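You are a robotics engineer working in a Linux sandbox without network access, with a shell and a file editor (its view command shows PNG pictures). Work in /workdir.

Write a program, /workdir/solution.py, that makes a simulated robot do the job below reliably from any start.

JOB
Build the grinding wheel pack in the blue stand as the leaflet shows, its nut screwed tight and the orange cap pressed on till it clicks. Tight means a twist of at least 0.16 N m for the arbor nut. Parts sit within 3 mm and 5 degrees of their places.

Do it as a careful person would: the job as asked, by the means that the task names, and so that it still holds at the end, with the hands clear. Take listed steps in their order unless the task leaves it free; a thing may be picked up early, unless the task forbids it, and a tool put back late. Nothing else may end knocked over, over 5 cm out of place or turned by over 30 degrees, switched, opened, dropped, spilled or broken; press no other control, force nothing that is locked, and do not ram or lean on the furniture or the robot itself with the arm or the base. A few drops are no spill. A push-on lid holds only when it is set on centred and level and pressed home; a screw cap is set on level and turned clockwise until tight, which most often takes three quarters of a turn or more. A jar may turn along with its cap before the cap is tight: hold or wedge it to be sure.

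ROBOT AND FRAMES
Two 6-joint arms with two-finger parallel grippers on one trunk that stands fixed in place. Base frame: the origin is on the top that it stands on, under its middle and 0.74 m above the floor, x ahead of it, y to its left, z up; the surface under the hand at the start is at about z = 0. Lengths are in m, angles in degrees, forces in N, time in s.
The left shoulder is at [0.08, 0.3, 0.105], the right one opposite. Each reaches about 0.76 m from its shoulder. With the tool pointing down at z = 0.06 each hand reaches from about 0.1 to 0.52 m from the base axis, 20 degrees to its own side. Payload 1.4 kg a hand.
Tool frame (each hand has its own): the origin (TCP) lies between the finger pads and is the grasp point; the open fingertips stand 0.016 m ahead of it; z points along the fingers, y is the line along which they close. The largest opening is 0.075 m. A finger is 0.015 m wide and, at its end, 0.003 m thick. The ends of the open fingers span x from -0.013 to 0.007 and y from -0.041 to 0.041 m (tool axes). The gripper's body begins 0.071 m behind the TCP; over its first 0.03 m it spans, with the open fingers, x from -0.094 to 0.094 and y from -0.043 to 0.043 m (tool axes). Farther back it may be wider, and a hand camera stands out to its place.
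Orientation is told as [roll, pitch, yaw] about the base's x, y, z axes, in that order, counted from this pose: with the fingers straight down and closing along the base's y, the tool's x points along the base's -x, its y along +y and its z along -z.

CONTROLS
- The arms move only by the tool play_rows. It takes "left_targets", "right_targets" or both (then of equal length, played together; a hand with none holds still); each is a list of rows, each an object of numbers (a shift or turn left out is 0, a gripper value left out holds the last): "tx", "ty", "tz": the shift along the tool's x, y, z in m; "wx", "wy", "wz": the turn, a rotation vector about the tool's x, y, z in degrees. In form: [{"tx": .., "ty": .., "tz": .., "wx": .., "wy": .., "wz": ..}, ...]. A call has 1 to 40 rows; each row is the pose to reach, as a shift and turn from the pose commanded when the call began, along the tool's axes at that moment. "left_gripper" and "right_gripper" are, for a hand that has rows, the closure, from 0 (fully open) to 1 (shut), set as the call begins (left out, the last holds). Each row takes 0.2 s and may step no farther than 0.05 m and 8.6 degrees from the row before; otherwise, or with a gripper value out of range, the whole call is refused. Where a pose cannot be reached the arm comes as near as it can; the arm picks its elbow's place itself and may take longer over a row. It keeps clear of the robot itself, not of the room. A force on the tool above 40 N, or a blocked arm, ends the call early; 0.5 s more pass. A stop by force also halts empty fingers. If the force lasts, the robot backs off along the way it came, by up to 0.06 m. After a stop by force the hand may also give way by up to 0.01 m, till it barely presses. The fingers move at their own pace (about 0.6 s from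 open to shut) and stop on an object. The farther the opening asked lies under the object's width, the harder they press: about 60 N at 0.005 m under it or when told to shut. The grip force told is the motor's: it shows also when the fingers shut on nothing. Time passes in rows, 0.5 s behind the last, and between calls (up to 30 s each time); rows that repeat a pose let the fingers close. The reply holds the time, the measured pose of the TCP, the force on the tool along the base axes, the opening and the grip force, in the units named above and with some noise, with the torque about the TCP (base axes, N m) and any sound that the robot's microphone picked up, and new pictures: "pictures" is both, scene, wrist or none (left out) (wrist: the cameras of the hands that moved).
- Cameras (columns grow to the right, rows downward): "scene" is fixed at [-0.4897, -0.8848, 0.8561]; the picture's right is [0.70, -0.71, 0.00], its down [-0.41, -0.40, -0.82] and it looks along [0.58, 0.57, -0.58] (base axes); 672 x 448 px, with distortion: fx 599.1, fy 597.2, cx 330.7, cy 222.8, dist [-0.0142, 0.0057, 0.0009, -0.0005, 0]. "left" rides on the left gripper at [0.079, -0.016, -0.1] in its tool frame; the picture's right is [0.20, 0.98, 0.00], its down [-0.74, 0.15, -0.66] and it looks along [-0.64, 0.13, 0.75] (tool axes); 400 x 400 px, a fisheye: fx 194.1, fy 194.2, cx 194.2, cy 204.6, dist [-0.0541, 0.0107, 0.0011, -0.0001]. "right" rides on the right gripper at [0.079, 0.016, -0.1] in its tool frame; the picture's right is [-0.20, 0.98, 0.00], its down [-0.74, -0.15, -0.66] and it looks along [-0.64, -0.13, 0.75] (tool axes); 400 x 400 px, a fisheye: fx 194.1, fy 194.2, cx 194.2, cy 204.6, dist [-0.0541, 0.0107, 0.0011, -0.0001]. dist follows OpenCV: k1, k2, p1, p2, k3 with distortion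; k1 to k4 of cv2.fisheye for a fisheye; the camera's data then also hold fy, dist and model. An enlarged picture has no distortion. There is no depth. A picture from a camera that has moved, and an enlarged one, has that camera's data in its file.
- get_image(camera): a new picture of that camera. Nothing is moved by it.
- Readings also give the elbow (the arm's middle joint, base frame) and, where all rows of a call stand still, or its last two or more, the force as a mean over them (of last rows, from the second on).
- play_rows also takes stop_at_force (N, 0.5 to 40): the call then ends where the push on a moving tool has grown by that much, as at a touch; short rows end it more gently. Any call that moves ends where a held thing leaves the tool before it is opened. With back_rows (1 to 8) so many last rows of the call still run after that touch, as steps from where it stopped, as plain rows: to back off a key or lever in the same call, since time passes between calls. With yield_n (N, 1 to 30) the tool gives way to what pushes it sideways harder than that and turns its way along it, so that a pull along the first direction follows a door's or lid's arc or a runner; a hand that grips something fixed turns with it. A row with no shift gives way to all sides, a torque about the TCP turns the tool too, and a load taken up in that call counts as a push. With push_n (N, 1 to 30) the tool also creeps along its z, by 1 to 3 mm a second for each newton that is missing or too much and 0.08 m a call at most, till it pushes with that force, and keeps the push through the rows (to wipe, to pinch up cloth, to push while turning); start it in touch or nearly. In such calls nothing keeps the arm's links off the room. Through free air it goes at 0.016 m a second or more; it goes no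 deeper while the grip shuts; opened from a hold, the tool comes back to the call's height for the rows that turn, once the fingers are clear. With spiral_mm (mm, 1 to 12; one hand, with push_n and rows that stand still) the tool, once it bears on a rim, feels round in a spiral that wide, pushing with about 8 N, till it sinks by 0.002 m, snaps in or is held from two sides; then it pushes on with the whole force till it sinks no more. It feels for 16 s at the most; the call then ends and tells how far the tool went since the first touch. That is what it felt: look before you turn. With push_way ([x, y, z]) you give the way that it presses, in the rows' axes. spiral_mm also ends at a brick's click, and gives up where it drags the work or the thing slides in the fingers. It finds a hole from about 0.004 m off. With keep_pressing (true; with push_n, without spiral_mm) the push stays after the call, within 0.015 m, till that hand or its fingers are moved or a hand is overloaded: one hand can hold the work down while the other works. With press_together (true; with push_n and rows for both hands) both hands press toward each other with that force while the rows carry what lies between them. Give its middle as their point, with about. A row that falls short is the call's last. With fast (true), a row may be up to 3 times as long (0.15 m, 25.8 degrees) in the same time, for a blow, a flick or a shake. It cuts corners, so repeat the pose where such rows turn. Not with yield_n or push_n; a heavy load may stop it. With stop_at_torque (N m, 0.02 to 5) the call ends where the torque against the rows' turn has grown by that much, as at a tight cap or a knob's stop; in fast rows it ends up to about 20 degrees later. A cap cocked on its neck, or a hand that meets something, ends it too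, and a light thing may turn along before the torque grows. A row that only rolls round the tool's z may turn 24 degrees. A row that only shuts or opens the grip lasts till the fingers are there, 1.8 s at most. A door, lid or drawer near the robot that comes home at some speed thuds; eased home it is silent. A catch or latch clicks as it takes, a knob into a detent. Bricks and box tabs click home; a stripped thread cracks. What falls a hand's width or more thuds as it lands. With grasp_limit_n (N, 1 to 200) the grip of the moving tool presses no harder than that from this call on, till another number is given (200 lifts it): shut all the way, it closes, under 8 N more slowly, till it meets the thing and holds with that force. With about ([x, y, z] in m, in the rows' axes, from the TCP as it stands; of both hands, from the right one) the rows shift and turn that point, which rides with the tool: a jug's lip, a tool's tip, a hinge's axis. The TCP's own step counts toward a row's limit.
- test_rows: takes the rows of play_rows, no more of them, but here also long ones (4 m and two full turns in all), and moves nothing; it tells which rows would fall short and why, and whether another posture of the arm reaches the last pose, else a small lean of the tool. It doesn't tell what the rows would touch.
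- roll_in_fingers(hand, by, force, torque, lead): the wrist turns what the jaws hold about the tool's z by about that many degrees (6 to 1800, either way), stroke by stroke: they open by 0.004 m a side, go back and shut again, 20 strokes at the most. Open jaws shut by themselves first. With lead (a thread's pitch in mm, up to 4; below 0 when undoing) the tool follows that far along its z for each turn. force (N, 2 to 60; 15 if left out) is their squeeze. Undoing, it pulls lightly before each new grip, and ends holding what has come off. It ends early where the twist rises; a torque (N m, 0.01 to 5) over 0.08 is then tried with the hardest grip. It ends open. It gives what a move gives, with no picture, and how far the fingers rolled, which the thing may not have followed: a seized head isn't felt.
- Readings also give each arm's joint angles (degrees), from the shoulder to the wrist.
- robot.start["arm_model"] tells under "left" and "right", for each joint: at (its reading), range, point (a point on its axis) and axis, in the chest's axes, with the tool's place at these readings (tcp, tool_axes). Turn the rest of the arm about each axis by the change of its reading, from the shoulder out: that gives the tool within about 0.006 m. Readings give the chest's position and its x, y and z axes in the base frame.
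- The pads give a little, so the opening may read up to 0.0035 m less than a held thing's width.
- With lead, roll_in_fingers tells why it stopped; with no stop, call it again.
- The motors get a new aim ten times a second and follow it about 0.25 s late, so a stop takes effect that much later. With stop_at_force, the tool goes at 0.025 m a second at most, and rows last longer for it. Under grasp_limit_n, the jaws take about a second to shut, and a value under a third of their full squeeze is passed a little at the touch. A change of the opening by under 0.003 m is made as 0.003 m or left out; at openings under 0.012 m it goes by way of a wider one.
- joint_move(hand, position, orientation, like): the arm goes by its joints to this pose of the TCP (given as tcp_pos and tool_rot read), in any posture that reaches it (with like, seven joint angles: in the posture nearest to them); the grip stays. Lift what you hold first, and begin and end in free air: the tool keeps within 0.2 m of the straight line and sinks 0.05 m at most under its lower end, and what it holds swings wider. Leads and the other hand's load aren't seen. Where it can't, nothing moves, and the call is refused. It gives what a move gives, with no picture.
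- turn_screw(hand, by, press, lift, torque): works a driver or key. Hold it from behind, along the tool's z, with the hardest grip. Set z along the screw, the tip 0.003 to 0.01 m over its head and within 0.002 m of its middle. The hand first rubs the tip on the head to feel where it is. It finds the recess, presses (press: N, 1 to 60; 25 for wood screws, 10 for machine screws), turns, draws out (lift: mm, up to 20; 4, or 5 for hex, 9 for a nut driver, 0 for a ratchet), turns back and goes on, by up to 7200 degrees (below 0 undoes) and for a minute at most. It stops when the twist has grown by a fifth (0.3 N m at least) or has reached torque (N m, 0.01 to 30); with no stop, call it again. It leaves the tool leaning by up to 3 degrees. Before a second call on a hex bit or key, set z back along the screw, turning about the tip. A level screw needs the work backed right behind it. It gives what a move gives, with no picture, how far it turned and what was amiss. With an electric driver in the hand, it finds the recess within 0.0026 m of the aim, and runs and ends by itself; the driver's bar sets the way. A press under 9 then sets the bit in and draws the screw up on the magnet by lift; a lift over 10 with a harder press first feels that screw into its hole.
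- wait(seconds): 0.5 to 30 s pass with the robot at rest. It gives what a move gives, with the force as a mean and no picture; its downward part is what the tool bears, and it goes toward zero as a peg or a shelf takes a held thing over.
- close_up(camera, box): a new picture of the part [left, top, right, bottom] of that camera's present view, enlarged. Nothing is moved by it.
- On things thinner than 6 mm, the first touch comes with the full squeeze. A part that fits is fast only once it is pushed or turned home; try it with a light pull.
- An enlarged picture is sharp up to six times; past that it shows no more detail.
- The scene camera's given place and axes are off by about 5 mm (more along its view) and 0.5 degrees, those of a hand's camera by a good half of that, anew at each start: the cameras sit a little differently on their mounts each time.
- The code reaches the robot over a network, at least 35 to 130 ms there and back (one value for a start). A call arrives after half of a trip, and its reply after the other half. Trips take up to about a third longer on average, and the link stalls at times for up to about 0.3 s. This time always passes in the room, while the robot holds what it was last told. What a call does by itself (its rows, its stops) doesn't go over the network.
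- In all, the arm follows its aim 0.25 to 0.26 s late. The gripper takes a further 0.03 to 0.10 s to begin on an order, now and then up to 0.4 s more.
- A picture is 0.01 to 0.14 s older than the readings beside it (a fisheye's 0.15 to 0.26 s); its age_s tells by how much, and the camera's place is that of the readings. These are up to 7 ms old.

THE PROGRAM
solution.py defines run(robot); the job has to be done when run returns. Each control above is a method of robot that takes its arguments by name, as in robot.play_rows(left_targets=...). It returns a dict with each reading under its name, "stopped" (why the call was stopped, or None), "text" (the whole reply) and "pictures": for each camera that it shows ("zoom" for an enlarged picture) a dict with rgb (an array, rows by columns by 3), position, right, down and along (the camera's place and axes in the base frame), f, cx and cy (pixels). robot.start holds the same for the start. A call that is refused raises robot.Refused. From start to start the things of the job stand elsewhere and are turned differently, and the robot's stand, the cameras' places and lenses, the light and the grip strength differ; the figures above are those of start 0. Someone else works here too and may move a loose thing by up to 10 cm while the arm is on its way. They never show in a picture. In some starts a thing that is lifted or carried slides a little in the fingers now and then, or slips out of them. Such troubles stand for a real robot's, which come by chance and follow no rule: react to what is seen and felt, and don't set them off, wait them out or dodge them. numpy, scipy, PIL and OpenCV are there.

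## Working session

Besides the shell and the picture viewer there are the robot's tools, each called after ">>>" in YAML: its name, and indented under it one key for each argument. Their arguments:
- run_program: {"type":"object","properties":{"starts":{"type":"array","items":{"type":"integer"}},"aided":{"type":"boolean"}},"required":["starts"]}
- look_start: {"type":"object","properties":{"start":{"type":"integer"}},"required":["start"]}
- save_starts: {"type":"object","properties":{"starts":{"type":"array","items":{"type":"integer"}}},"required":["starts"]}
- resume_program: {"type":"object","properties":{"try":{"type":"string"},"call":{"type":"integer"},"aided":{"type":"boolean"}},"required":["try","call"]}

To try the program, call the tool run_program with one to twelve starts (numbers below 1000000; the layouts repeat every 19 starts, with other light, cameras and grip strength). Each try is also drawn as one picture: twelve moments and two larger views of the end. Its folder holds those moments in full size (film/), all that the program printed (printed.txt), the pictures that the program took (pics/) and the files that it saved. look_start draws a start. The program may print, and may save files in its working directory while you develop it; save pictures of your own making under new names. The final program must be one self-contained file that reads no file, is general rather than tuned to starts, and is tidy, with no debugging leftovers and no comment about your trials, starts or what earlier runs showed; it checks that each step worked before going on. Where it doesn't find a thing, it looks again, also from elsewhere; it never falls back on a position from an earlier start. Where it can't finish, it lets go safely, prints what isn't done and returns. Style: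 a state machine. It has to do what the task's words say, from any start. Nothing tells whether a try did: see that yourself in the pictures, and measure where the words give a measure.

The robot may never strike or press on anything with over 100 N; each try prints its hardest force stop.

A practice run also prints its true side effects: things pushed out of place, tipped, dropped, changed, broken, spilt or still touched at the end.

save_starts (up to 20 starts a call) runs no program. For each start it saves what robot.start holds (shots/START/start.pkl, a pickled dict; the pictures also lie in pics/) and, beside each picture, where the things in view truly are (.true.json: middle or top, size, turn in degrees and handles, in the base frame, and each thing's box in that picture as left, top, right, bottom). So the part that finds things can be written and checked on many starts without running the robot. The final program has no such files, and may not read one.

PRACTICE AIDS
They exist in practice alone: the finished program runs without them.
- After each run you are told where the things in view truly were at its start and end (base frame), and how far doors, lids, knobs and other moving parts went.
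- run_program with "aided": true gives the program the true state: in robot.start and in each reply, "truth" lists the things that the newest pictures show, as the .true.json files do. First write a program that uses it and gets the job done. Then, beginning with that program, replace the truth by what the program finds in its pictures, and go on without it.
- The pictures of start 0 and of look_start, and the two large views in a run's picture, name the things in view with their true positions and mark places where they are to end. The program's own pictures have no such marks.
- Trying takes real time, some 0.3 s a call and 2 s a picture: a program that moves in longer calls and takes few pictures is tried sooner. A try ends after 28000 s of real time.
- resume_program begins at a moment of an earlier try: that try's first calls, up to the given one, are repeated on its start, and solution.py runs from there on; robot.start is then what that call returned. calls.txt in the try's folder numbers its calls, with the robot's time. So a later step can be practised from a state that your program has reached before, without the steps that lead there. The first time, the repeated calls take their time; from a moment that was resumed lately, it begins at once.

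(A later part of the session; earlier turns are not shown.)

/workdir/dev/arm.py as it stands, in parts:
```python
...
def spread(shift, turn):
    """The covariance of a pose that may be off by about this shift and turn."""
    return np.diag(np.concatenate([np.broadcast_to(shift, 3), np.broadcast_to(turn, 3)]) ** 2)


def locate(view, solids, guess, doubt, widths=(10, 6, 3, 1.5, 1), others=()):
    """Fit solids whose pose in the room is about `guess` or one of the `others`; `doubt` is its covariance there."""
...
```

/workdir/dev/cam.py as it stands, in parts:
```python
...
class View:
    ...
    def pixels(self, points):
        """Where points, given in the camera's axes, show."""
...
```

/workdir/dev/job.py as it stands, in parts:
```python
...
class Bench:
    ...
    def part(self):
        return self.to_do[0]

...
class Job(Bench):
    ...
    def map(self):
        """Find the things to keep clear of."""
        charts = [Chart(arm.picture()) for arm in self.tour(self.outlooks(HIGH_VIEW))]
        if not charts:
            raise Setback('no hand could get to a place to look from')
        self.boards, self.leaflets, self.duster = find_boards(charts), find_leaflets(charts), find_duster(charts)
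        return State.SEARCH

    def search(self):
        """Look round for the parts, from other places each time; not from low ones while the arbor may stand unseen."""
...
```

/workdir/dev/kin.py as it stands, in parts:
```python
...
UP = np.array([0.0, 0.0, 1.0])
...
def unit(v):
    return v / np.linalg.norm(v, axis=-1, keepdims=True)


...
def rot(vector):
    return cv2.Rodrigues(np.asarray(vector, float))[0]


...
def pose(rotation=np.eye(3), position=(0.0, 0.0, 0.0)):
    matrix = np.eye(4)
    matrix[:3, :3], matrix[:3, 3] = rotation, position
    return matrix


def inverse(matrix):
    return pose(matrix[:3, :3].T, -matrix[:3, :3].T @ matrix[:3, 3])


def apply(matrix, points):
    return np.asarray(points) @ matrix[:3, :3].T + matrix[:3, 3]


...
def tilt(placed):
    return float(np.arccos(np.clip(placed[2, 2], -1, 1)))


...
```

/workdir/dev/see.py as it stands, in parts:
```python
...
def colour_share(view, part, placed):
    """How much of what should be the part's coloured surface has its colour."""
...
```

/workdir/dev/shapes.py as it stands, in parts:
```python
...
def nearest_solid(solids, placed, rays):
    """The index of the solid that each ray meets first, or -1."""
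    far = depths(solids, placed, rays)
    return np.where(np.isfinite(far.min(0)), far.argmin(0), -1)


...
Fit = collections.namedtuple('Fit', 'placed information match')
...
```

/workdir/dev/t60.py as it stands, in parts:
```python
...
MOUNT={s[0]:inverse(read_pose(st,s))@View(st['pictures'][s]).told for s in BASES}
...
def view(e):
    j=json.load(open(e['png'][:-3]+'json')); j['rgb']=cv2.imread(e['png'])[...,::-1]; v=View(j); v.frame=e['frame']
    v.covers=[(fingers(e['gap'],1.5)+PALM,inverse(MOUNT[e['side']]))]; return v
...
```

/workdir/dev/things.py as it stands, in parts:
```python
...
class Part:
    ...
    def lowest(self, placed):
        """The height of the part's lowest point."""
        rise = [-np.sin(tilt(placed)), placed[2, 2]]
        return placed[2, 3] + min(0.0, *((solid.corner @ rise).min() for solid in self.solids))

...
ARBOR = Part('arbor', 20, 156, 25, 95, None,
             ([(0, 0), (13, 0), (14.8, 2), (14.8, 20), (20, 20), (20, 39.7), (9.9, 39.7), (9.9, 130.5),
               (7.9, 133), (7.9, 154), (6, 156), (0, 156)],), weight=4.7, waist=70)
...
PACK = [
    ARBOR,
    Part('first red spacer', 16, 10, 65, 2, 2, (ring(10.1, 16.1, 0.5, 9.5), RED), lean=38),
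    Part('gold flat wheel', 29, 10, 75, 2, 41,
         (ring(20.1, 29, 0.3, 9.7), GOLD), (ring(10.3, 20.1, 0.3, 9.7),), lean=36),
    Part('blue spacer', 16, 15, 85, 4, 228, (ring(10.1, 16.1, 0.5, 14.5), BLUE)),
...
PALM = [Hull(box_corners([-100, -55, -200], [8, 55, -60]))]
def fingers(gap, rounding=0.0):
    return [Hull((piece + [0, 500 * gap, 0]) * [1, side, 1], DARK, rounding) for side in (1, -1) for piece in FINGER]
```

```bash
cd /workdir && grep -E "==|note|grasp|SETBACK" runs/066_start128/log.txt | cut -c1-200 | head -70; grep -E "fit#.* arbor m 0.[5-9]" runs/066_start128/log.txt | cut -c1-200| head -30
```

```text
[5 216s] == calibrate arbor
[38 283s] == map arbor
[56 316s] == search arbor
[59 332s]   note yellow spacer [334.  -93.1  -1.8]
[60 332s]   note first red spacer [ 340.1 -242.2    4.6]
[61 332s]   note gold flat wheel [176.1  52.    7.3]
[62 332s]   note brass washer [321.7  68.    5. ]
[64 332s]   note purple cup wheel [109.1 158.   -0.7]
[143 426s]   note green bevel wheel [298.9 194.    6.6]
[150 434s]   note second red spacer [ 287.1 -594.7   -0.2]
[160 446s]   note arbor nut [214.3 226.   14. ]
[223 523s]   note orange cap [ 171.9 -461.1    9.5]
[226 527s]   note blue spacer [  44.  -467.     2.8]
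[233 538s] == map arbor
[250 563s] == search arbor
[301 604s]   note arbor [400.3  29.   41.1]
[301 604s] == pick arbor
[301 604s] !! SETBACK no hand can get at the arbor
[301 604s] == recover arbor
[301 604s] == map arbor
[319 654s] == search arbor
[680 1068s] == map arbor
[698 1096s] == search arbor
[1018 1453s]   note arbor [388.4 490.7  45.5]
[1018 1453s] == pick arbor
[1018 1453s] !! SETBACK no hand can get at the arbor
[1018 1453s] == recover arbor
[1018 1453s] == map arbor
[1035 1491s] == search arbor
[1040 1514s]   note arbor [390.4 489.6  43.7]
[1040 1514s] == pick arbor
[1040 1514s] !! SETBACK no hand can get at the arbor
[1040 1514s] == recover arbor
[1040 1514s] == map arbor
[1057 1542s] == search arbor
[1166 1661s]   note arbor [370.3 -61.2  50.7]
[1166 1661s] == pick arbor
[1166 1661s]   grasp left turn -50 lean 22 lift 0.008 0.0
[1170 1676s] !! SETBACK the arbor is not where it was expected
[1170 1676s] == recover arbor
[1170 1676s] == search arbor
[1448 1973s]   note arbor [350.6  28.6  55.9]
[1448 1973s] == pick arbor
[1448 1973s]   grasp right turn 50 lean 42 lift 0.0 0.0
[1453 1989s] !! SETBACK the arbor is not where it was expected
[1453 1989s] == recover arbor
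[1454 1991s] == search arbor
[1812 2411s]   note arbor [388.2 491.5  45.8]
[1812 2411s] == pick arbor
[1812 2411s] !! SETBACK no hand can get at the arbor
[1812 2411s] == recover arbor
[1812 2411s] == map arbor
[1829 2457s] == search arbor
[2018 2729s] == map arbor
[2036 2758s] == search arbor
[292 604s]   fit#428 arbor m 0.58 at [ 305.1 -114.2   64.2] tilt 91.4 moved [   5.1 -141.6   30.5  171.    -1.     8.1] | vs truth [128.7 362.8  41.3] tilt 100
[301 604s]   fit#446 arbor m 0.53 at [400.3  29.   41.1] tilt 93.0 moved [ 20.3   1.7   7.5  -5.2 -12.6  -8. ] | vs truth [214.  350.7  16.1] tilt 100
[473 826s]   fit#752 arbor m 0.54 at [308.7 -72.9  26.8] tilt 101.5 moved [  88.7 -100.2   -6.9  -78.9  -82.5  -79.5] | vs truth [ 55.2 327.2  -9.7] tilt 100
[536 908s]   fit#856 arbor m 0.56 at [362.1  57.5  46.8] tilt 91.6 moved [-17.9  30.1  13.1  -5.8  -0.7   8.2] | vs truth [196.2 379.3  23.6] tilt 100
[539 908s]   fit#862 arbor m 0.56 at [ 295.5 -121.    70.2] tilt 95.4 moved [  -4.5 -148.4   36.5  167.1   -7.4  -10.2] | vs truth [125.5 355.3  41.8] tilt 100
[549 908s]   fit#882 arbor m 0.50 at [ 96.8 165.   26.1] tilt 102.8 moved [-43.2 -22.4  -7.5 -16.7  49.1  54.7] | vs truth [-22.7 514.2 -12.1] tilt 100
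[564 929s]   fit#908 arbor m 0.61 at [ 272.2 -128.9   55.4] tilt 95.6 moved [ -27.8  -76.2   21.7 -123.7   62.    84.4] | vs truth [158.3 315.4  26.7] tilt 100
[567 929s]   fit#914 arbor m 0.50 at [ 316.6 -108.7   72.1] tilt 98.2 moved [ 96.6 -56.   38.4 -88.7 -69.5 -87.5] | vs truth [ 64.9 309.7  39.9] tilt 100
[620 996s]   fit#1006 arbor m 0.51 at [295.2 -64.8  38.1] tilt 99.6 moved [  -4.8 -172.2    4.5  162.5  -16.1  -14.7] | vs truth [133.1 409.6   4.1] tilt 100
[663 1042s]   fit#1078 arbor m 0.51 at [ 385.6 -298.8   38.4] tilt 94.5 moved [-74.4 -86.2   4.8 -73.7  68.8  78.7] | vs truth [286.3 101.6  11.3] tilt 100
[914 1353s]   fit#1502 arbor m 0.51 at [396.   79.2  11.6] tilt 18.2 moved [ 16.  -30.8   5.6 -10.1 -15.2  -2.4] | vs truth [199.  492.1  64.7] tilt 100
[917 1353s]   fit#1508 arbor m 0.53 at [333.   99.1  56.7] tilt 87.5 moved [33.  -8.2 23.1 -9.6 -9.2  3.5] | vs truth [161.3 420.4  39.1] tilt 100
[918 1353s]   fit#1510 arbor m 0.65 at [347.9  31.4  57.4] tilt 91.5 moved [47.9  4.1 23.7 -5.5 -8.   5. ] | vs truth [178.6 352.8  34.4] tilt 100
[1018 1453s]   fit#1682 arbor m 0.96 at [388.4 490.7  45.5] tilt 85.7 moved [-71.6 -16.6  11.8 -55.   43.   77. ] | vs truth [288.9 882.9  30.4] tilt 100
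[1040 1514s]   fit#1726 arbor m 0.76 at [390.4 489.6  43.7] tilt 86.6 moved [-69.6 -17.8  10.  -54.5  43.2  78.2] | vs truth [291.  882.7  27.3] tilt 100
[1166 1661s]   fit#1958 arbor m 0.65 at [370.3 -61.2  50.7] tilt 96.6 moved [  -9.7 -168.6   17.   165.4  -18.   -13.1] | vs truth [210.  413.4  20.7] tilt 100
[1398 1920s]   fit#2349 arbor m 0.51 at [ 320.2 -111.1   46.5] tilt 92.4 moved [  20.2 -138.5   12.8  170.1   -0.9    6.6] | vs truth [143.8 365.8  22.3] tilt 100
[1447 1973s]   fit#2436 arbor m 0.56 at [318.4 -76.2  12.4] tilt 0.2 moved [ 18.4 -26.2   6.4  -0.2  -0.    0.2] | vs truth [141.4 323.   69.4] tilt 100
[1447 1973s]   fit#2437 arbor m 0.55 at [314.7 -72.6  15.6] tilt 4.5 moved [ 14.7 -22.6   9.6   0.5   4.4   0.2] | vs truth [143.7 325.7  72.3] tilt 100
[1448 1973s]   fit#2439 arbor m 0.58 at [350.6  28.6  55.9] tilt 92.9 moved [50.6  1.3 22.2 -4.1 -7.6  5.3] | vs truth [181.7 350.2  30.9] tilt 100
[1606 2162s]   fit#2698 arbor m 0.51 at [384.  101.5  29.4] tilt 91.1 moved [ 4.  -5.9 -4.3 -6.7  8.9  5.7] | vs truth [213.7 422.8   6.9] tilt 100
[1611 2162s]   fit#2707 arbor m 0.50 at [317.4 -70.9  13.8] tilt 0.1 moved [ 17.4 -20.9   7.8  -0.1  -0.    0.6] | vs truth [140.4 328.3  70.8] tilt 100
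[1611 2162s]   fit#2708 arbor m 0.56 at [320.8 -75.3  29.9] tilt 1.1 moved [ 20.8 -25.3  23.9  -1.1  -0.1   0.1] | vs truth [143.6 325.2  86.9] tilt 100
[1768 2373s]   fit#2976 arbor m 0.51 at [230.1  49.   40.2] tilt 90.8 moved [-69.9 -58.4   6.5 -59.5  58.6  74.4] | vs truth [130.4 437.9  18. ] tilt 100
[1770 2373s]   fit#2980 arbor m 0.52 at [ 322.7 -111.    44.8] tilt 90.8 moved [  22.7 -138.4   11.2  171.8    2.2    6.7] | vs truth [143.4 366.   22.8] tilt 100
[1812 2411s]   fit#3058 arbor m 0.96 at [388.2 491.5  45.8] tilt 85.5 moved [-71.8 -15.8  12.1 -55.   42.7  77.1] | vs truth [288.7 883.9  30.8] tilt 100
[1939 2582s]   fit#3288 arbor m 0.52 at [403.1 -55.4  34.6] tilt 98.5 moved [  23.1 -162.7    0.9  163.5    7.5   18.7] | vs truth [219.2 420.4   2.1] tilt 100
[1940 2582s]   fit#3290 arbor m 0.56 at [335.5 100.5  54.6] tilt 88.0 moved [35.5 -6.9 21.  -8.9 -9.5  5.3] | vs truth [166.3 421.9  36.3] tilt 100
[1993 2692s]   fit#3358 arbor m 0.69 at [393.1  47.6  51.2] tilt 96.3 moved [ 93.1 -59.7  17.6 -68.6 -68.1 -80.1] | vs truth [138.6 445.6  21.7] tilt 100
[2050 2784s]   fit#3430 arbor m 0.51 at [597.7 180.2  56.3] tilt 93.2 moved [-22.3 -87.1  22.6 -45.6  60.6  65.1] | vs truth [493.  550.1  31. ] tilt 100
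```

View /workdir/runs/066_start128/film.png

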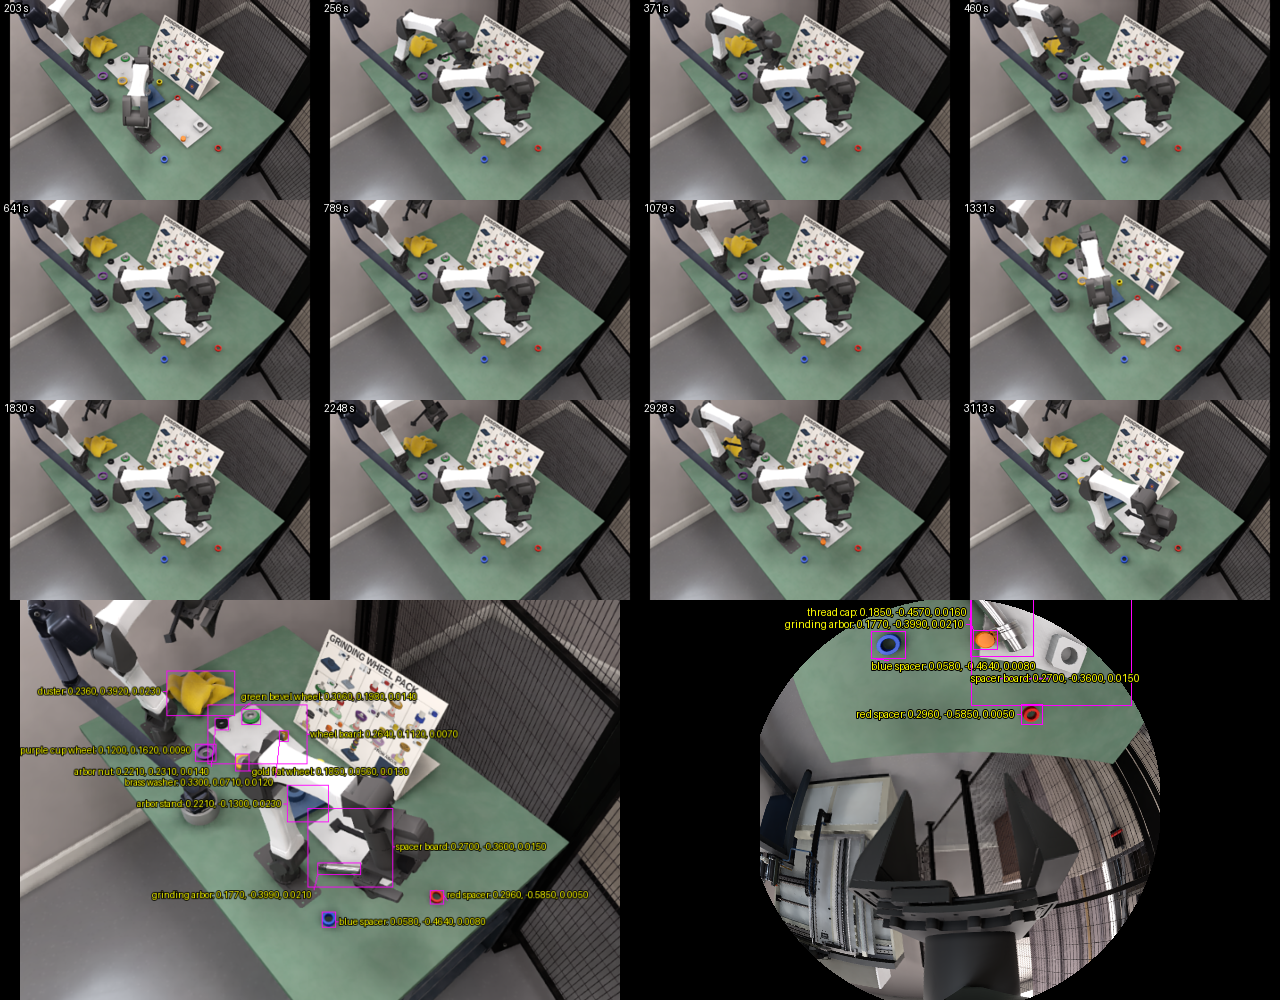

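```bash
cd /workdir && python - <<'EOF'
import re,numpy as np
out=[]
for l in open('runs/066_start128/log.txt'):
    if m:=re.search(r'fit#(\d+) arbor m ([\d.]+).*tilt ([\d.]+) moved.*vs truth \[(.*)\] tilt',l):
        d=np.linalg.norm(np.array(m[4].split(),float))
        if d<70 and float(m[3])>50: out.append(int(m[1])); print(l[:170].rstrip())
print(out)
EOF
cat fits.py
```

```text
[113 379s]   fit#150 arbor m 0.34 at [ 199.  -395.    36.9] tilt 96.8 moved [  59.  -182.3    3.2 -156.5  -61.2  -61.5] | vs truth [-30.8  60.8   6.6] tilt 100
[1366 1863s]   fit#2304 arbor m 0.20 at [ 192.4 -323.    34.5] tilt 97.2 moved [-27.6 -30.3   0.8  -0.1   7.2  -0.1] | vs truth [14.  -1.3  3.7] tilt 100
[1366 1863s]   fit#2305 arbor m 0.32 at [ 144.5 -338.4   36.1] tilt 95.2 moved [-75.5 -45.8   2.4 -13.2  38.5  34.9] | vs truth [ 8.5 -5.4  8. ] tilt 100
[1369 1863s]   fit#2310 arbor m 0.23 at [ 193.4 -351.2   25.8] tilt 97.8 moved [-26.6  21.5  -7.9   0.4   5.4  -0.3] | vs truth [ 15.  -29.5  -5.8] tilt 100
[1369 1863s]   fit#2311 arbor m 0.40 at [ 148.7 -386.3   39.3] tilt 107.8 moved [-71.3 -13.7   5.6  -2.1  46.   38.8] | vs truth [  9.5 -51.3  -5.6] tilt 100
[150, 2304, 2305, 2310, 2311]
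import sys,pickle,cv2,numpy as np,glob
d=sorted(glob.glob(f'/workdir/runs/{sys.argv[1]}'))[-1]; I,F=pickle.load(open(d+'/fits.pkl','rb'))
idx=[]
for a in sys.argv[2:]:
    if '-' in a: x,y=a.split('-'); idx+=range(int(x),min(int(y)+1,len(I)))
    else: idx.append(int(a))
n=len(idx); cols=min(n,4) if n<=12 else 6 if n<=30 else 8; s=400 if n<=12 else 300 if n<=30 else 230
W=np.zeros((s*((n+cols-1)//cols),s*cols,3),'uint8')
for k,i in enumerate(idx): W[k//cols*s:k//cols*s+s,k%cols*s:k%cols*s+s]=cv2.resize(cv2.imdecode(I[i],1),(s,s),interpolation=cv2.INTER_AREA)
cv2.imwrite('/tmp/a.png',W); print(d,len(I))
```

```bash
cd /workdir && python fits.py 066_start128 150 2304 2305 2310 2311 446 1682 1958
```

```text
/workdir/runs/066_start128 3803
```

View /tmp/a.png

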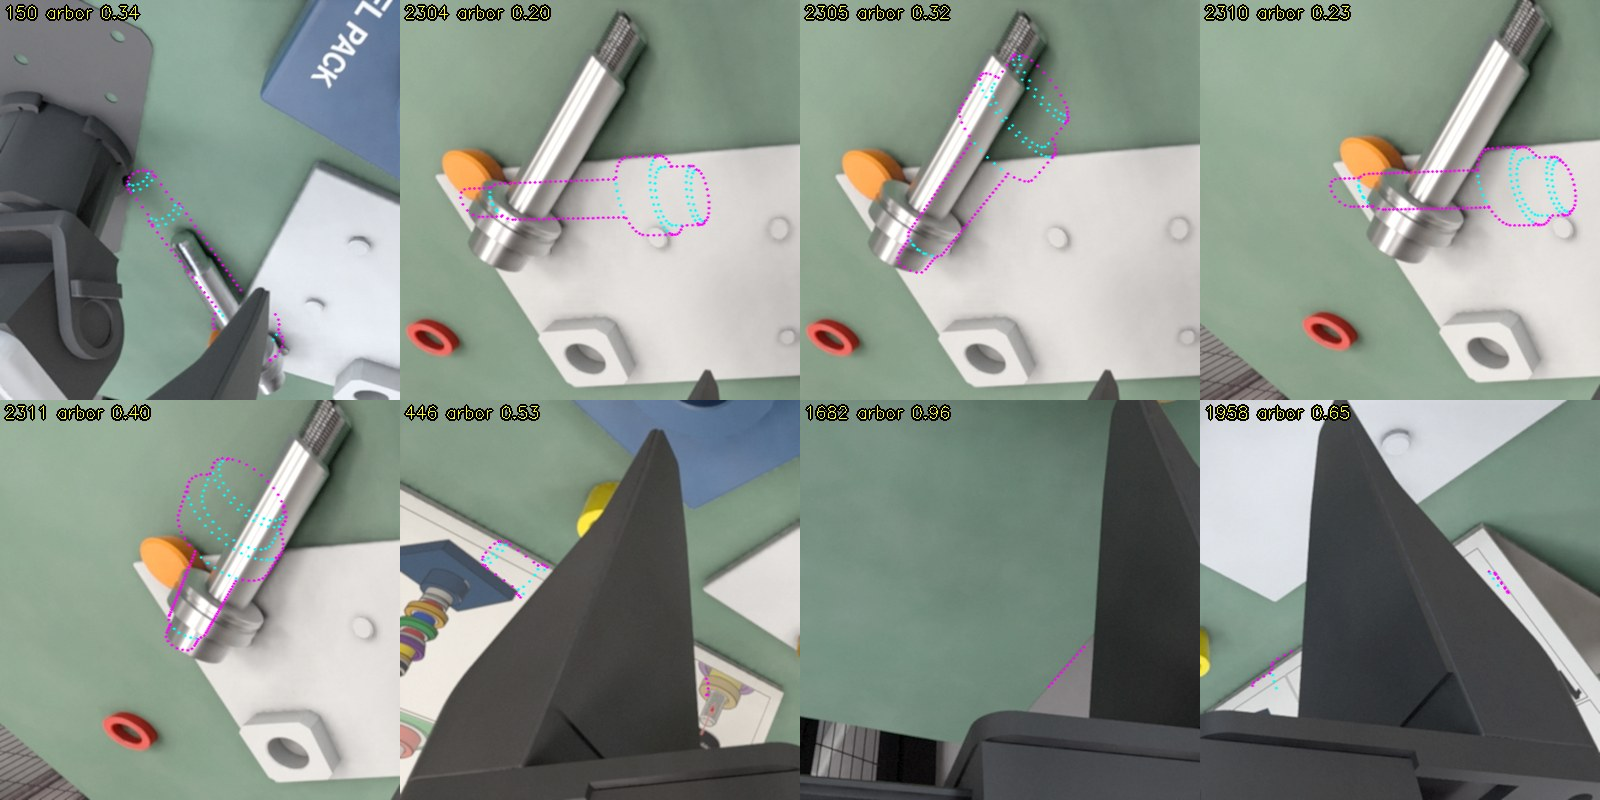

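```bash
cd /workdir/dev && cat > t67.py <<'EOF'
from t60 import *
import time
def load(d,off):
    _,F=pickle.load(open(d+'/fits.pkl','rb')); side='r'; out=[]
    calls=[l.split() for l in open(d+'/calls.txt')]; pc=[int(c[0])-off for c in calls if c[-1] in('get_image','close_up') and int(c[0])>off]
    pics=sorted((p for p in glob.glob(d+'/pics/*.png') if '/000_' not in p),key=lambda p:int(os.path.basename(p).split('_')[0]))
    print(len(pc),len(pics),pics[:2],pics[-1],pc[:3]); P=dict(zip(pc,pics))
    for l in open(d+'/log.txt'):
        if m:=re.search(r'move (l|r) ',l): side=m[1]
        if m:=re.search(r'fit#(\d+) arbor m .*vs truth \[(.*)\] tilt (\d+)',l):
            f=F[int(m[1])]
            if abs(f['doubt'][0,0]-.016**2)<1e-9 and f['n'] in P:
                out.append(dict(f,d=d[8:],i=int(m[1]),png=P[f['n']],gap=.075,side=side,true=apply(f['fit'][0],UP*.078)-np.array(m[2].split(),float)/1000,tilt=int(m[3])))
    return out
if __name__=='__main__':
    E=load('../runs/066_start128',113); print(len(E))
    for e in E:
        d=np.linalg.norm((apply(e['guess'],UP*.078)-e['true'])[:2])
        if d<.075: print(e['i'],e['n'],e['side'],'%.0f'%(d*1000),'%.2f'%e['fit'][2],e['frame'][:3,3])
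EOF
python t67.py
```

```text
1978 1979 ['../runs/066_start128/pics/140_zoom.png', '../runs/066_start128/pics/141_left.png'] ../runs/066_start128/pics/2481_right.png [1, 2, 7]
1715
2305 1366 r 52 0.32 [ 0.16 -0.27  0.25]
2311 1369 r 67 0.40 [ 0.16 -0.27  0.25]
```

```bash
cd /workdir/dev && python - <<'EOF'
from t67 import *
E=load('../runs/066_start128',113); last=None
for e in E:
    k=tuple(np.round(e['frame'][:3,3],2))
    if k!=last and e['n']<1020: print(e['n'],e['side'],np.array(k),sum(tuple(np.round(x['frame'][:3,3],2))==k and abs(x['n']-e['n'])<60 for x in E),end=' | ')
    last=k
EOF
sed -n 1,65p cam.py; grep -n "SURROUNDINGS" -A6 room.py | head -30
```

```text
1978 1979 ['../runs/066_start128/pics/140_zoom.png', '../runs/066_start128/pics/141_left.png'] ../runs/066_start128/pics/2481_right.png [1, 2, 7]
66 r [ 0.15 -0.22  0.29] 19 | 93 l [0.12 0.05 0.26] 20 | 123 r [ 0.08 -0.17  0.29] 18 | 144 r [ 0.26 -0.14  0.26] 4 | 151 r [ 0.18 -0.29  0.29] 7 | 161 r [ 0.12 -0.05  0.26] 4 | 170 l [0.08 0.18 0.29] 22 | 195 l [0.26 0.13 0.26] 4 | 207 l [0.15 0.21 0.29] 13 | 253 r [ 0.13 -0.2   0.29] 24 | 279 r [ 0.1  -0.2   0.25] 23 | 322 r [ 0.23 -0.1   0.26] 18 | 345 l [0.28 0.17 0.26] 13 | 360 l [0.29 0.17 0.26] 4 | 366 l [0.17 0.06 0.26] 17 | 385 l [0.17 0.23 0.29] 24 | 411 l [0.11 0.18 0.29] 22 | 436 r [ 0.13 -0.2   0.29] 23 | 462 l [0.12 0.21 0.26] 23 | 488 r [ 0.31 -0.24  0.26] 9 | 500 l [0.16 0.26 0.26] 22 | 525 r [ 0.08 -0.04  0.26] 8 | 535 r [ 0.09 -0.2   0.25] 21 | 558 r [ 0.15 -0.24  0.25] 19 | 579 r [ 0.18 -0.26  0.29] 15 | 596 r [ 0.06 -0.17  0.29] 18 | 617 l [0.06 0.19 0.26] 17 | 636 l [0.19 0.31 0.29] 11 | 649 l [0.32 0.33 0.26] 5 | 657 r [ 0.17 -0.3   0.25] 9 | 668 r [ 0.18 -0.34  0.29] 3 | 702 l [0.23 0.11 0.26] 19 | 726 r [ 0.28 -0.17  0.26] 17 | 745 r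 [ 0.16 -0.06  0.26] 16 | 764 l [0.14 0.2  0.29] 24 | 790 l [0.31 0.24 0.26] 15 | 807 l [0.15 0.23 0.26] 27 | 837 r [ 0.16 -0.23  0.29] 22 | 862 l [0.18 0.26 0.29] 22 | 887 r [ 0.1  -0.18  0.29] 22 | 912 l [0.09 0.2  0.26] 27 | 942 r [ 0.12 -0.21  0.26] 21 | 966 l [0.09 0.04 0.26] 13 | 985 l [0.06 0.17 0.29] 16 | 1003 l [0.17 0.3  0.26] 20 | 

# ---------------------------------------------------------------- pictures

class View:
    """A picture with its lens. `frame` is the camera's pose; `covers` are (solids, pose) that may hide things."""

    def __init__(self, picture):
        self.rgb = np.ascontiguousarray(picture['rgb'], np.uint8)
        self.size = np.array(self.rgb.shape[1::-1])
        self.focal = np.array([picture['f'], picture.get('fy', picture['f'])])
        self.centre = np.array([picture['cx'], picture['cy']])
        self.model, self.dist = picture.get('model'), picture.get('dist')
        left, _, right = np.linalg.svd(np.array([picture['right'], picture['down'], picture['along']]).T)
        self.told = pose(left @ right, picture['position'])
        self.frame = self.told
        self.covers = []
        self._set_tone(cv2.GaussianBlur(self.rgb.astype(np.float32), (0, 0), 0.9))

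    def _set_tone(self, tone):
        self.tone, self.grain = tone, 1.0 + 1.5 * float(np.median(np.linalg.norm(tone[2:] - tone[:-2], axis=2)))

    def colours_lit(self):
        """The picture with all that has a colour made lighter, so that a black thing stands out from its shadow."""
        lit = copy.copy(self)
        lit._set_tone(self.tone + 2 * np.ptp(cv2.GaussianBlur(self.tone, (0, 0), 1.5), axis=2, keepdims=True))
        return lit

    def _bend(self, angle):
        return angle * np.polyval([*self.dist[::-1], 1.0], angle ** 2)

    def pixels(self, points):
        """Where points, given in the camera's axes, show."""
        points = np.asarray(points, float)
        if self.model == 'fisheye':
            radius = np.linalg.norm(points[..., :2], axis=-1, keepdims=True) + 1e-12
            flat = points[..., :2] / radius * self._bend(np.arctan2(radius, points[..., 2:]))
        else:
            flat = points[..., :2] / np.maximum(points[..., 2:], 1e-3)
        return flat * self.focal + self.centre

    def rays(self, pixels):
        """Unit lines of sight, in the camera's axes."""
        seen = (np.asarray(pixels, float) - self.centre) / self.focal
        if self.model == 'fisheye':
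            radius = np.linalg.norm(seen, axis=-1, keepdims=True) + 1e-12
            angle = radius.copy()
            for _ in range(6):
                angle += radius - self._bend(angle)
            return np.concatenate([seen / radius * np.sin(angle), np.cos(angle)], -1)
        return unit(np.concatenate([seen, np.ones_like(seen[..., :1])], -1))

    def sample(self, at):
        at = np.asarray(at, np.float32)
        return cv2.remap(self.tone, at[..., 0], at[..., 1], cv2.INTER_LINEAR, borderMode=cv2.BORDER_REPLICATE)

    def zoom_box(self, points):
        """The smallest box whose enlargement shows these points (camera axes)."""
        flat = np.clip(points[:, :2] / np.maximum(points[:, 2:], 1e-3), -1.5, 1.5)
        low, high = flat.min(0), flat.max(0)
        corners = np.array([[x, y, 1.0] for x in (low[0], high[0]) for y in (low[1], high[1])])
        at = self.pixels(corners)
        low, high = np.array([at[:2, 0].max(), at[::2, 1].max()]), np.array([at[2:, 0].min(), at[1::2, 1].min()])
        middle, half = (low + high) / 2, np.maximum((high - low) / 2, 12)
        return [int(v) for v in np.clip(np.round([middle - half, middle + half]), 0, self.size).ravel()]
57:SURROUNDINGS = [cuboid(np.eye(4), [-1, -2, -1], [2, 2, 0]), column(np.eye(4), 0.048, 0, 0.1),
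58-                column(pose(rot([0, -0.31, 0]), UP * 0.08), 0.028, 0, 0.7)]
59:SURROUNDINGS += [column(pose(position=base), 0.055, 0, 0.123) for base in BASES.values()]
60:SURROUNDINGS += [cuboid(pose(position=base), [-0.06, -0.092, 0], [0.036, 0.092, 0.05]) for base in BASES.values()]
61-
62-
63-class Space:
64-    """The free space of one arm among these blocks."""
65-
66-    def __init__(self, side, blocks, hand):
```

```bash
cd /workdir/dev && python - <<'EOF'
from t67 import *
E=load('../runs/066_start128',113)
for e in E:
    if 655<e['n']<680 or 1360<e['n']<1385: print(e['i'],e['n'],apply(e['guess'],UP*.078),e['guess'][:3,3],'%.2f'%e['fit'][2],e['frame'][:3,2])
EOF
awk -F'[][ ]' '$2>=655 && $2<=680' ../runs/066_start128/log.txt | grep -v -E "fit#|colour" | cut -c1-200
```

```text
1978 1979 ['../runs/066_start128/pics/140_zoom.png', '../runs/066_start128/pics/141_left.png'] ../runs/066_start128/pics/2481_right.png [1, 2, 7]
1066 657 [ 0.38 -0.13  0.02] [ 0.38 -0.05  0.03] 0.31 [ 0.61 -0.25 -0.76]
1068 658 [ 0.38 -0.21  0.02] [ 0.38 -0.13  0.03] 0.33 [ 0.61 -0.25 -0.76]
1070 659 [ 0.46 -0.21  0.02] [ 0.46 -0.13  0.03] 0.44 [ 0.61 -0.25 -0.76]
1072 660 [ 0.3  -0.21  0.02] [ 0.3  -0.13  0.03] 0.34 [ 0.61 -0.25 -0.76]
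1074 661 [ 0.22 -0.21  0.02] [ 0.22 -0.13  0.03] 0.34 [ 0.61 -0.25 -0.76]
1076 662 [ 0.38 -0.29  0.02] [ 0.38 -0.21  0.03] 0.30 [ 0.61 -0.25 -0.76]
1078 663 [ 0.46 -0.29  0.02] [ 0.46 -0.21  0.03] 0.51 [ 0.61 -0.25 -0.76]
1080 664 [ 0.3  -0.29  0.02] [ 0.3  -0.21  0.03] 0.34 [ 0.61 -0.25 -0.76]
1082 665 [ 0.22 -0.29  0.02] [ 0.22 -0.21  0.03] 0.35 [ 0.61 -0.25 -0.76]
1084 668 [ 0.38 -0.29  0.02] [ 0.38 -0.21  0.03] 0.24 [ 0.71 -0.49 -0.51]
1086 669 [ 0.46 -0.29  0.02] [ 0.46 -0.21  0.03] 0.32 [ 0.71 -0.49 -0.51]
1088 670 [ 0.54 -0.29  0.02] [ 0.54 -0.21  0.03] 0.37 [ 0.71 -0.49 -0.51]
2295 1361 [ 0.46 -0.29  0.02] [ 0.46 -0.21  0.03] 0.48 [ 0.65 -0.04 -0.76]
2297 1362 [ 0.22 -0.29  0.02] [ 0.22 -0.21  0.03] 0.32 [ 0.65 -0.04 -0.76]
2299 1363 [ 0.38 -0.37  0.02] [ 0.38 -0.29  0.03] 0.26 [ 0.65 -0.04 -0.76]
2301 1364 [ 0.3  -0.37  0.02] [ 0.3  -0.29  0.03] 0.29 [ 0.65 -0.04 -0.76]
2303 1365 [ 0.46 -0.37  0.02] [ 0.46 -0.29  0.03] 0.28 [ 0.65 -0.04 -0.76]
2305 1366 [ 0.22 -0.37  0.02] [ 0.22 -0.29  0.03] 0.32 [ 0.65 -0.04 -0.76]
2307 1367 [ 0.38 -0.45  0.02] [ 0.38 -0.37  0.03] 0.34 [ 0.65 -0.04 -0.76]
2309 1368 [ 0.3  -0.45  0.02] [ 0.3  -0.37  0.03] 0.34 [ 0.65 -0.04 -0.76]
2311 1369 [ 0.22 -0.45  0.02] [ 0.22 -0.37  0.03] 0.40 [ 0.65 -0.04 -0.76]
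2313 1370 [ 0.3  -0.53  0.02] [ 0.3  -0.45  0.03] 0.32 [ 0.65 -0.04 -0.76]
2315 1374 [ 0.3  -0.13  0.08] [ 0.3  -0.13  0.01] 0.26 [ 0.28 -0.87 -0.41]
2317 1375 [ 0.3  -0.13  0.02] [ 0.3  -0.05  0.03] 0.30 [ 0.28 -0.87 -0.41]
2319 1376 [ 0.22 -0.05  0.02] [0.22 0.03 0.03] 0.40 [ 0.28 -0.87 -0.41]
2321 1377 [ 0.3  -0.21  0.02] [ 0.3  -0.13  0.03] 0.38 [ 0.28 -0.87 -0.41]
2323 1378 [ 0.22 -0.13  0.02] [ 0.22 -0.05  0.03] 0.37 [ 0.28 -0.87 -0.41]
2325 1379 [ 0.22 -0.21  0.02] [ 0.22 -0.13  0.03] 0.31 [ 0.28 -0.87 -0.41]
2327 1382 [ 0.14 -0.05  0.02] [0.14 0.03 0.03] 0.29 [ 0.28 -0.87 -0.4 ]
2329 1383 [ 0.14 -0.13  0.02] [ 0.14 -0.05  0.03] 0.39 [ 0.28 -0.87 -0.4 ]
2331 1384 [ 0.14 -0.21  0.02] [ 0.14 -0.13  0.03] 0.36 [ 0.28 -0.87 -0.4 ]
[655 1042s]     move r 10 miss [ 0.9 -1.4  0.7 -0.3  0.   0.4] lead [ 0.8  0.7  0.9  1.1 -1.   0.8] F [-1.1 -1.7  1.6] T [-0.14, -0.08, 0.06] z 150.7
[666 1052s]     move r 5 miss [-3.6 -0.2 -5.3  0.3  1.5  0.1] lead [-0.7 -1.2 -1.6 -1.3 -1.1  0.9] F [ 0.6  1.8 -3.5] T [-0.05, 0.12, -0.01] z 214.7
[671 1057s]     move r 5 miss [-1.4  1.2 -0.1  0.1  0.5  0.1] lead [ 0.6  0.9 -0.9 -1.8 -1.1  0.8] F [-6.8  2.2 -5.8] T [-0.03, 0.12, -0.01] z 199.9
[673 1060s]     move r 8 miss [ 0.6 -0.5  0.3 -0.1 -0.1  0.2] lead [-0.8 -1.2  0.9  1.2 -0.9  0.9] F [ 3.8 -2.3  2.8] T [-0.12, 0.03, 0.07] z 150.3
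[675 1063s]     move r 5 miss [-0.1 -0.3 -1.1  0.1 -0.1 -0.1] lead [-0.7 -1.1 -1.3 -1.2 -0.3  0.8] F [ 1.  -0.3 -1.6] T [0.04, 0.08, 0.06] z 218.9
[677 1065s]     move r 6 miss [-1.1 -0.3  1.  -0.3  0.3 -0. ] lead [-0.7  0.9  0.9  1.2  0.2  0.8] F [ 1.3 -0.3  2. ] T [-0.11, -0.02, 0.07] z 151.0
[679 1068s]     move r 8 miss [ 0.4  0.2 -1.   0.2 -0.3 -0.1] lead [ 0.9  1.1 -1.4 -1.1 -0.7  0.6] F [-4.5  4.7 -3.4] T [0.06, 0.14, -0.04] z 199.0
[680 1068s] == map arbor
```

```bash
cd /workdir/dev && cat > t68.py <<'EOF'
from t67 import *
def hidden_share(view,part,placed):
    points = apply(inverse(view.frame) @ placed, np.linspace(0, part.height, 10)[:, None] * UP)
    at = view.pixels(points)
    hidden = np.any((at < 0) | (at > view.size), 1)
    for cover in view.covers: hidden |= nearest_solid(*cover, unit(points)) >= 0
    return hidden.mean()
def relaid(placed):
    middle=pose(position=apply(placed,UP*ARBOR.height/2)); way=unit(placed[:3,2]*[1,1,0])
    return [pose(position=way*s)@middle@pose(rot(UP*t))@inverse(middle)@placed for t in (0,np.pi) for s in np.linspace(-.06,.06,7)]
def row(e,v,f): return [f.match*colour_share(v,ARBOR,f.placed),hidden_share(v,ARBOR,f.placed),np.linalg.norm(apply(f.placed,UP*.078)-e['true'])*1000,ARBOR.lowest(f.placed)*1000]
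def ev(e):
    v=view(e); f=Fit(*e['fit'])
    g=max((locate(v,ARBOR.solids,p,spread(.006,.1)) for p in relaid(f.placed)),key=lambda f:f.match*(hidden_share(v,ARBOR,f.placed)<.35))
    return row(e,v,f)+row(e,v,g)
E=load('../runs/066_start128',113)
E=[e for k,e in enumerate(E) if tilt(e['fit'][0])>1 and (k%8==0 or e['fit'][2]>.5 or e['i'] in(150,2305,2311,2309,2301))]
for d in ('048_start9','047_start12','064_start116','050_start9'): E+=[e for e in load('../runs/'+d,0) if tilt(e['fit'][0])>1][:25]
print(len(E))
import multiprocessing as mp
with mp.Pool(2) as P: R=np.array(P.map(ev,E))
for e,r in zip(E,R):
    if max(r[0],r[4])>.46 or min(r[2],r[6])<40: print(e['d'],e['i'],'%.2f'%e['fit'][2],r[:4],r[4:])
EOF
OMP_NUM_THREADS=1 OPENBLAS_NUM_THREADS=1 timeout 570 python t68.py
```

```text
1978 1979 ['../runs/066_start128/pics/140_zoom.png', '../runs/066_start128/pics/141_left.png'] ../runs/066_start128/pics/2481_right.png [1, 2, 7]
205 205 ['../runs/048_start9/pics/007_left.png', '../runs/048_start9/pics/008_zoom.png'] ../runs/048_start9/pics/588_zoom.png [6, 7, 10]
140 140 ['../runs/047_start12/pics/007_left.png', '../runs/047_start12/pics/008_zoom.png'] ../runs/047_start12/pics/325_zoom.png [6, 7, 10]
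125 125 ['../runs/064_start116/pics/007_left.png', '../runs/064_start116/pics/008_zoom.png'] ../runs/064_start116/pics/339_left.png [6, 7, 10]
292 292 ['../runs/050_start9/pics/007_left.png', '../runs/050_start9/pics/008_zoom.png'] ../runs/050_start9/pics/875_zoom.png [6, 7, 10]
267
066_start128 150 0.34 [ 0.    1.   68.48 10.66] [ 0.    1.   20.71 10.66]
066_start128 428 0.58 [  0.57   0.4  387.16  43.21] [  0.43   0.3  410.42  40.86]
066_start128 668 0.31 [  0.     1.   332.47  45.36] [  0.47   1.   390.08  49.79]
066_start128 856 0.56 [  0.46   0.6  427.69  25.69] [  0.48   0.6  478.5   20.89]
066_start128 862 0.56 [  0.55   0.5  379.12  46.51] [  0.4    0.2  424.23  37.23]
066_start128 876 0.32 [  0.32   0.6  250.13  45.5 ] [  0.49   0.7  310.87  56.19]
066_start128 1006 0.51 [  0.33   0.5  430.7    4.58] [  0.5    0.3  491.38  30.42]
066_start128 1078 0.51 [  0.49   1.   304.    15.36] [  0.47   0.7  249.17  13.13]
066_start128 1300 0.28 [  0.27   0.4  782.16  31.95] [  0.47   0.3  776.95  47.4 ]
066_start128 1508 0.53 [  0.51   0.7  451.98  37.61] [  0.3    0.7  493.52  36.4 ]
066_start128 1510 0.65 [  0.63   0.7  396.92  36.37] [  0.54   0.7  446.41  41.72]
066_start128 1682 0.96 [  0.9    0.8  929.46  27.04] [  0.6    0.8  910.06  32.77]
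066_start128 1726 0.76 [  0.73   0.8  929.83  24.91] [  0.54   0.8  909.55  30.29]
066_start128 1860 0.47 [  0.46   0.3  731.82  35.22] [  0.52   0.1  731.53  21.13]
066_start128 2305 0.32 [ 0.    1.   12.86 12.58] [ 0.    1.   51.74 12.58]
066_start128 2311 0.40 [  0.38   0.4   52.47 -15.36] [  0.47   0.3   64.68 -25.39]
066_start128 2357 0.39 [  0.37   0.8  410.   -14.31] [  0.61   0.8  404.56  -0.68]
066_start128 2439 0.58 [  0.55   0.7  395.74  33.89] [  0.59   0.7  444.02  38.9 ]
066_start128 2550 0.28 [  0.     1.   618.46  42.25] [  0.51   0.8  574.83  44.16]
066_start128 2698 0.51 [  0.46   0.8  473.79   8.65] [  0.32   0.7  519.93   1.9 ]
066_start128 2710 0.43 [  0.42   0.7  377.05  37.67] [  0.67   0.7  425.23  38.89]
066_start128 2950 0.36 [  0.     1.   264.67 -20.94] [  0.51   1.   329.36 -34.53]
066_start128 3290 0.56 [  0.54   0.8  454.94  35.33] [  0.23   0.7  506.43  31.67]
066_start128 3430 0.51 [  0.5    0.5  739.34  34.12] [  0.74   0.3  734.66  28.67]
066_start128 3702 0.34 [  0.3    0.   520.64  23.79] [  0.48   0.3  482.56  20.42]
048_start9 140 0.27 [ 0.26  0.   77.    0.32] [ 0.33  0.   39.39 -8.41]
048_start9 160 0.46 [  0.45   0.    18.79 -20.09] [ 0.61  0.   12.33 -4.32]
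048_start9 176 0.26 [  0.26   0.1   49.26 -21.24] [  0.41   0.3   34.86 -21.48]
048_start9 188 0.38 [  0.37   0.    98.8  -61.63] [  0.47   0.2   96.11 -85.28]
048_start9 212 0.47 [  0.47   0.    39.96 -28.52] [  0.48   0.    42.34 -31.47]
048_start9 220 0.23 [ 0.23  0.2  38.28 -9.  ] [  0.32   0.2   64.   -15.17]
048_start9 224 0.39 [  0.38   0.   162.12  13.5 ] [  0.53   0.1  187.32   7.72]
048_start9 228 0.31 [  0.3    0.1  102.78 -44.23] [  0.46   0.3   67.38 -55.  ]
048_start9 232 0.34 [  0.33   0.   179.75  23.41] [  0.53   0.1  156.68  17.99]
064_start116 119 0.38 [ 0.37  0.   73.14 28.05] [ 0.48  0.   21.84 11.26]
064_start116 127 0.68 [ 0.64  0.    6.35 -0.62] [ 0.64  0.    6.5  -0.44]
064_start116 133 0.58 [ 0.52  0.    4.72 -5.47] [ 0.6   0.    7.24 -1.62]
064_start116 139 0.57 [ 0.51  0.    5.49 -5.01] [ 0.61  0.    7.79 -1.54]
050_start9 155 0.47 [  0.47   0.    16.69 -19.41] [ 0.68  0.    4.23 -2.42]
050_start9 181 0.53 [  0.52   0.    18.04 -15.6 ] [  0.54   0.1    8.9  -13.35]
050_start9 187 0.38 [  0.38   0.   168.95  15.3 ] [  0.53   0.1  196.93   7.86]
```

```bash
cd /workdir/dev && sed -i 's/P=dict(zip(pc,pics))/P=dict(zip(pc,pics[len(pics)-len(pc):]))/; s/    print(len(pc),len(pics),pics\[:2\],pics\[-1\],pc\[:3\]); /    /' t67.py && OMP_NUM_THREADS=1 OPENBLAS_NUM_THREADS=1 timeout 570 python t68.py | grep -v -E "^0(48|50|64)"
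```

```text
267
066_start128 428 0.58 [  0.56   0.4  387.16  43.21] [  0.51   0.3  403.35  40.98]
066_start128 446 0.53 [  0.5    0.9  411.15  19.11] [  0.43   0.6  465.16   5.2 ]
066_start128 856 0.56 [  0.46   0.6  427.69  25.69] [  0.48   0.6  481.93  22.52]
066_start128 862 0.56 [  0.54   0.5  379.12  46.51] [  0.55   0.3  398.11  38.4 ]
066_start128 1006 0.51 [  0.33   0.5  430.7    4.58] [  0.47   0.2  487.71  30.97]
066_start128 1078 0.51 [  0.5    1.   304.    15.36] [  0.41   0.9  250.78  15.68]
066_start128 1508 0.53 [  0.51   0.7  451.98  37.61] [  0.47   0.8  502.38  32.6 ]
066_start128 1510 0.65 [  0.63   0.7  396.92  36.37] [  0.62   0.8  441.88  41.98]
066_start128 1682 0.96 [  0.92   0.8  929.46  27.04] [  0.39   0.8  916.77  27.66]
066_start128 1726 0.76 [  0.74   0.8  929.83  24.91] [  0.38   0.8  918.58  27.59]
066_start128 1860 0.47 [  0.47   0.   731.82  35.22] [  0.66   0.2  764.69  48.19]
066_start128 1892 0.36 [  0.35   0.6  604.86  32.5 ] [  0.48   0.3  590.27  33.35]
066_start128 1958 0.65 [  0.62   0.9  464.14  25.06] [  0.37   0.8  415.09  19.26]
066_start128 2305 0.32 [ 0.32  0.   12.86 12.58] [ 0.44  0.    9.76 -1.06]
066_start128 2311 0.40 [  0.39   0.    52.47 -15.36] [  0.41   0.    25.38 -25.53]
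066_start128 2439 0.58 [  0.56   0.7  395.74  33.89] [  0.55   0.8  444.07  38.33]
066_start128 2698 0.51 [  0.48   0.8  473.79   8.65] [  0.27   0.6  516.01   0.99]
066_start128 2710 0.43 [  0.42   0.7  377.05  37.67] [  0.6    0.7  428.09  37.16]
066_start128 3058 0.96 [  0.93   0.8  930.36  27.39] [  0.38   0.8  918.56  26.88]
066_start128 3288 0.52 [  0.44   0.9  474.12   3.99] [  0.55   0.9  427.74   4.81]
066_start128 3290 0.56 [  0.54   0.8  454.94  35.33] [  0.42   0.8  503.13  31.93]
066_start128 3430 0.51 [  0.5    0.5  739.34  34.12] [  0.74   0.3  743.5   28.4 ]
066_start128 3462 0.47 [  0.47   0.6  677.03  49.31] [  0.51   0.3  750.05  58.15]
066_start128 3786 0.52 [  0.49   0.8  457.58  17.47] [  0.     1.   514.15  17.47]
```

```bash
cd /workdir/dev && cat > t69.py <<'EOF'
from t60 import *
def hidden_share(view,part,placed):
    points = apply(inverse(view.frame) @ placed, np.linspace(0, part.height, 10)[:, None] * UP)
    return np.any([nearest_solid(*cover, unit(points)) >= 0 for cover in view.covers],0).mean()
class V: pass
H=collections.defaultdict(list); N={p.name:p for p in PACK}
for d in sorted(glob.glob('../runs/0[456]*/fits.pkl')):
    d=os.path.dirname(d)
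    if int(d[8:11])<42 or '066' in d: continue
    _,F=pickle.load(open(d+'/fits.pkl','rb')); side='l'
    for l in open(d+'/log.txt'):
        if m:=re.search(r'move (l|r) ',l): side=m[1]
        if m:=re.search(r'fit#(\d+) .*vs truth \[(.*)\] tilt',l):
            f=F[int(m[1])]
            if f['doubt'][0,0]>.011**2 and f['fit'][2]>.47 and np.linalg.norm(np.array(m[2].split(),float))<30:
                v=V(); v.frame=f['frame']; v.covers=[(fingers(.075,1.)+PALM,inverse(MOUNT[side]))]
                H[f['name']].append(round(hidden_share(v,N[f['name']],f['fit'][0]),1))
for n,h in H.items(): print(n,len(h),sorted((float(k),c) for k,c in collections.Counter(h).items()))
EOF
python t69.py
```

```text
arbor nut 85 [(0.0, 85)]
gold flat wheel 79 [(0.0, 79)]
purple cup wheel 74 [(0.0, 74)]
green bevel wheel 72 [(0.0, 72)]
brass washer 107 [(0.0, 107)]
yellow spacer 77 [(0.0, 77)]
first red spacer 151 [(0.0, 151)]
second red spacer 151 [(0.0, 151)]
blue spacer 77 [(0.0, 77)]
arbor 177 [(0.0, 174), (0.1, 3)]
orange cap 74 [(0.0, 74)]
```

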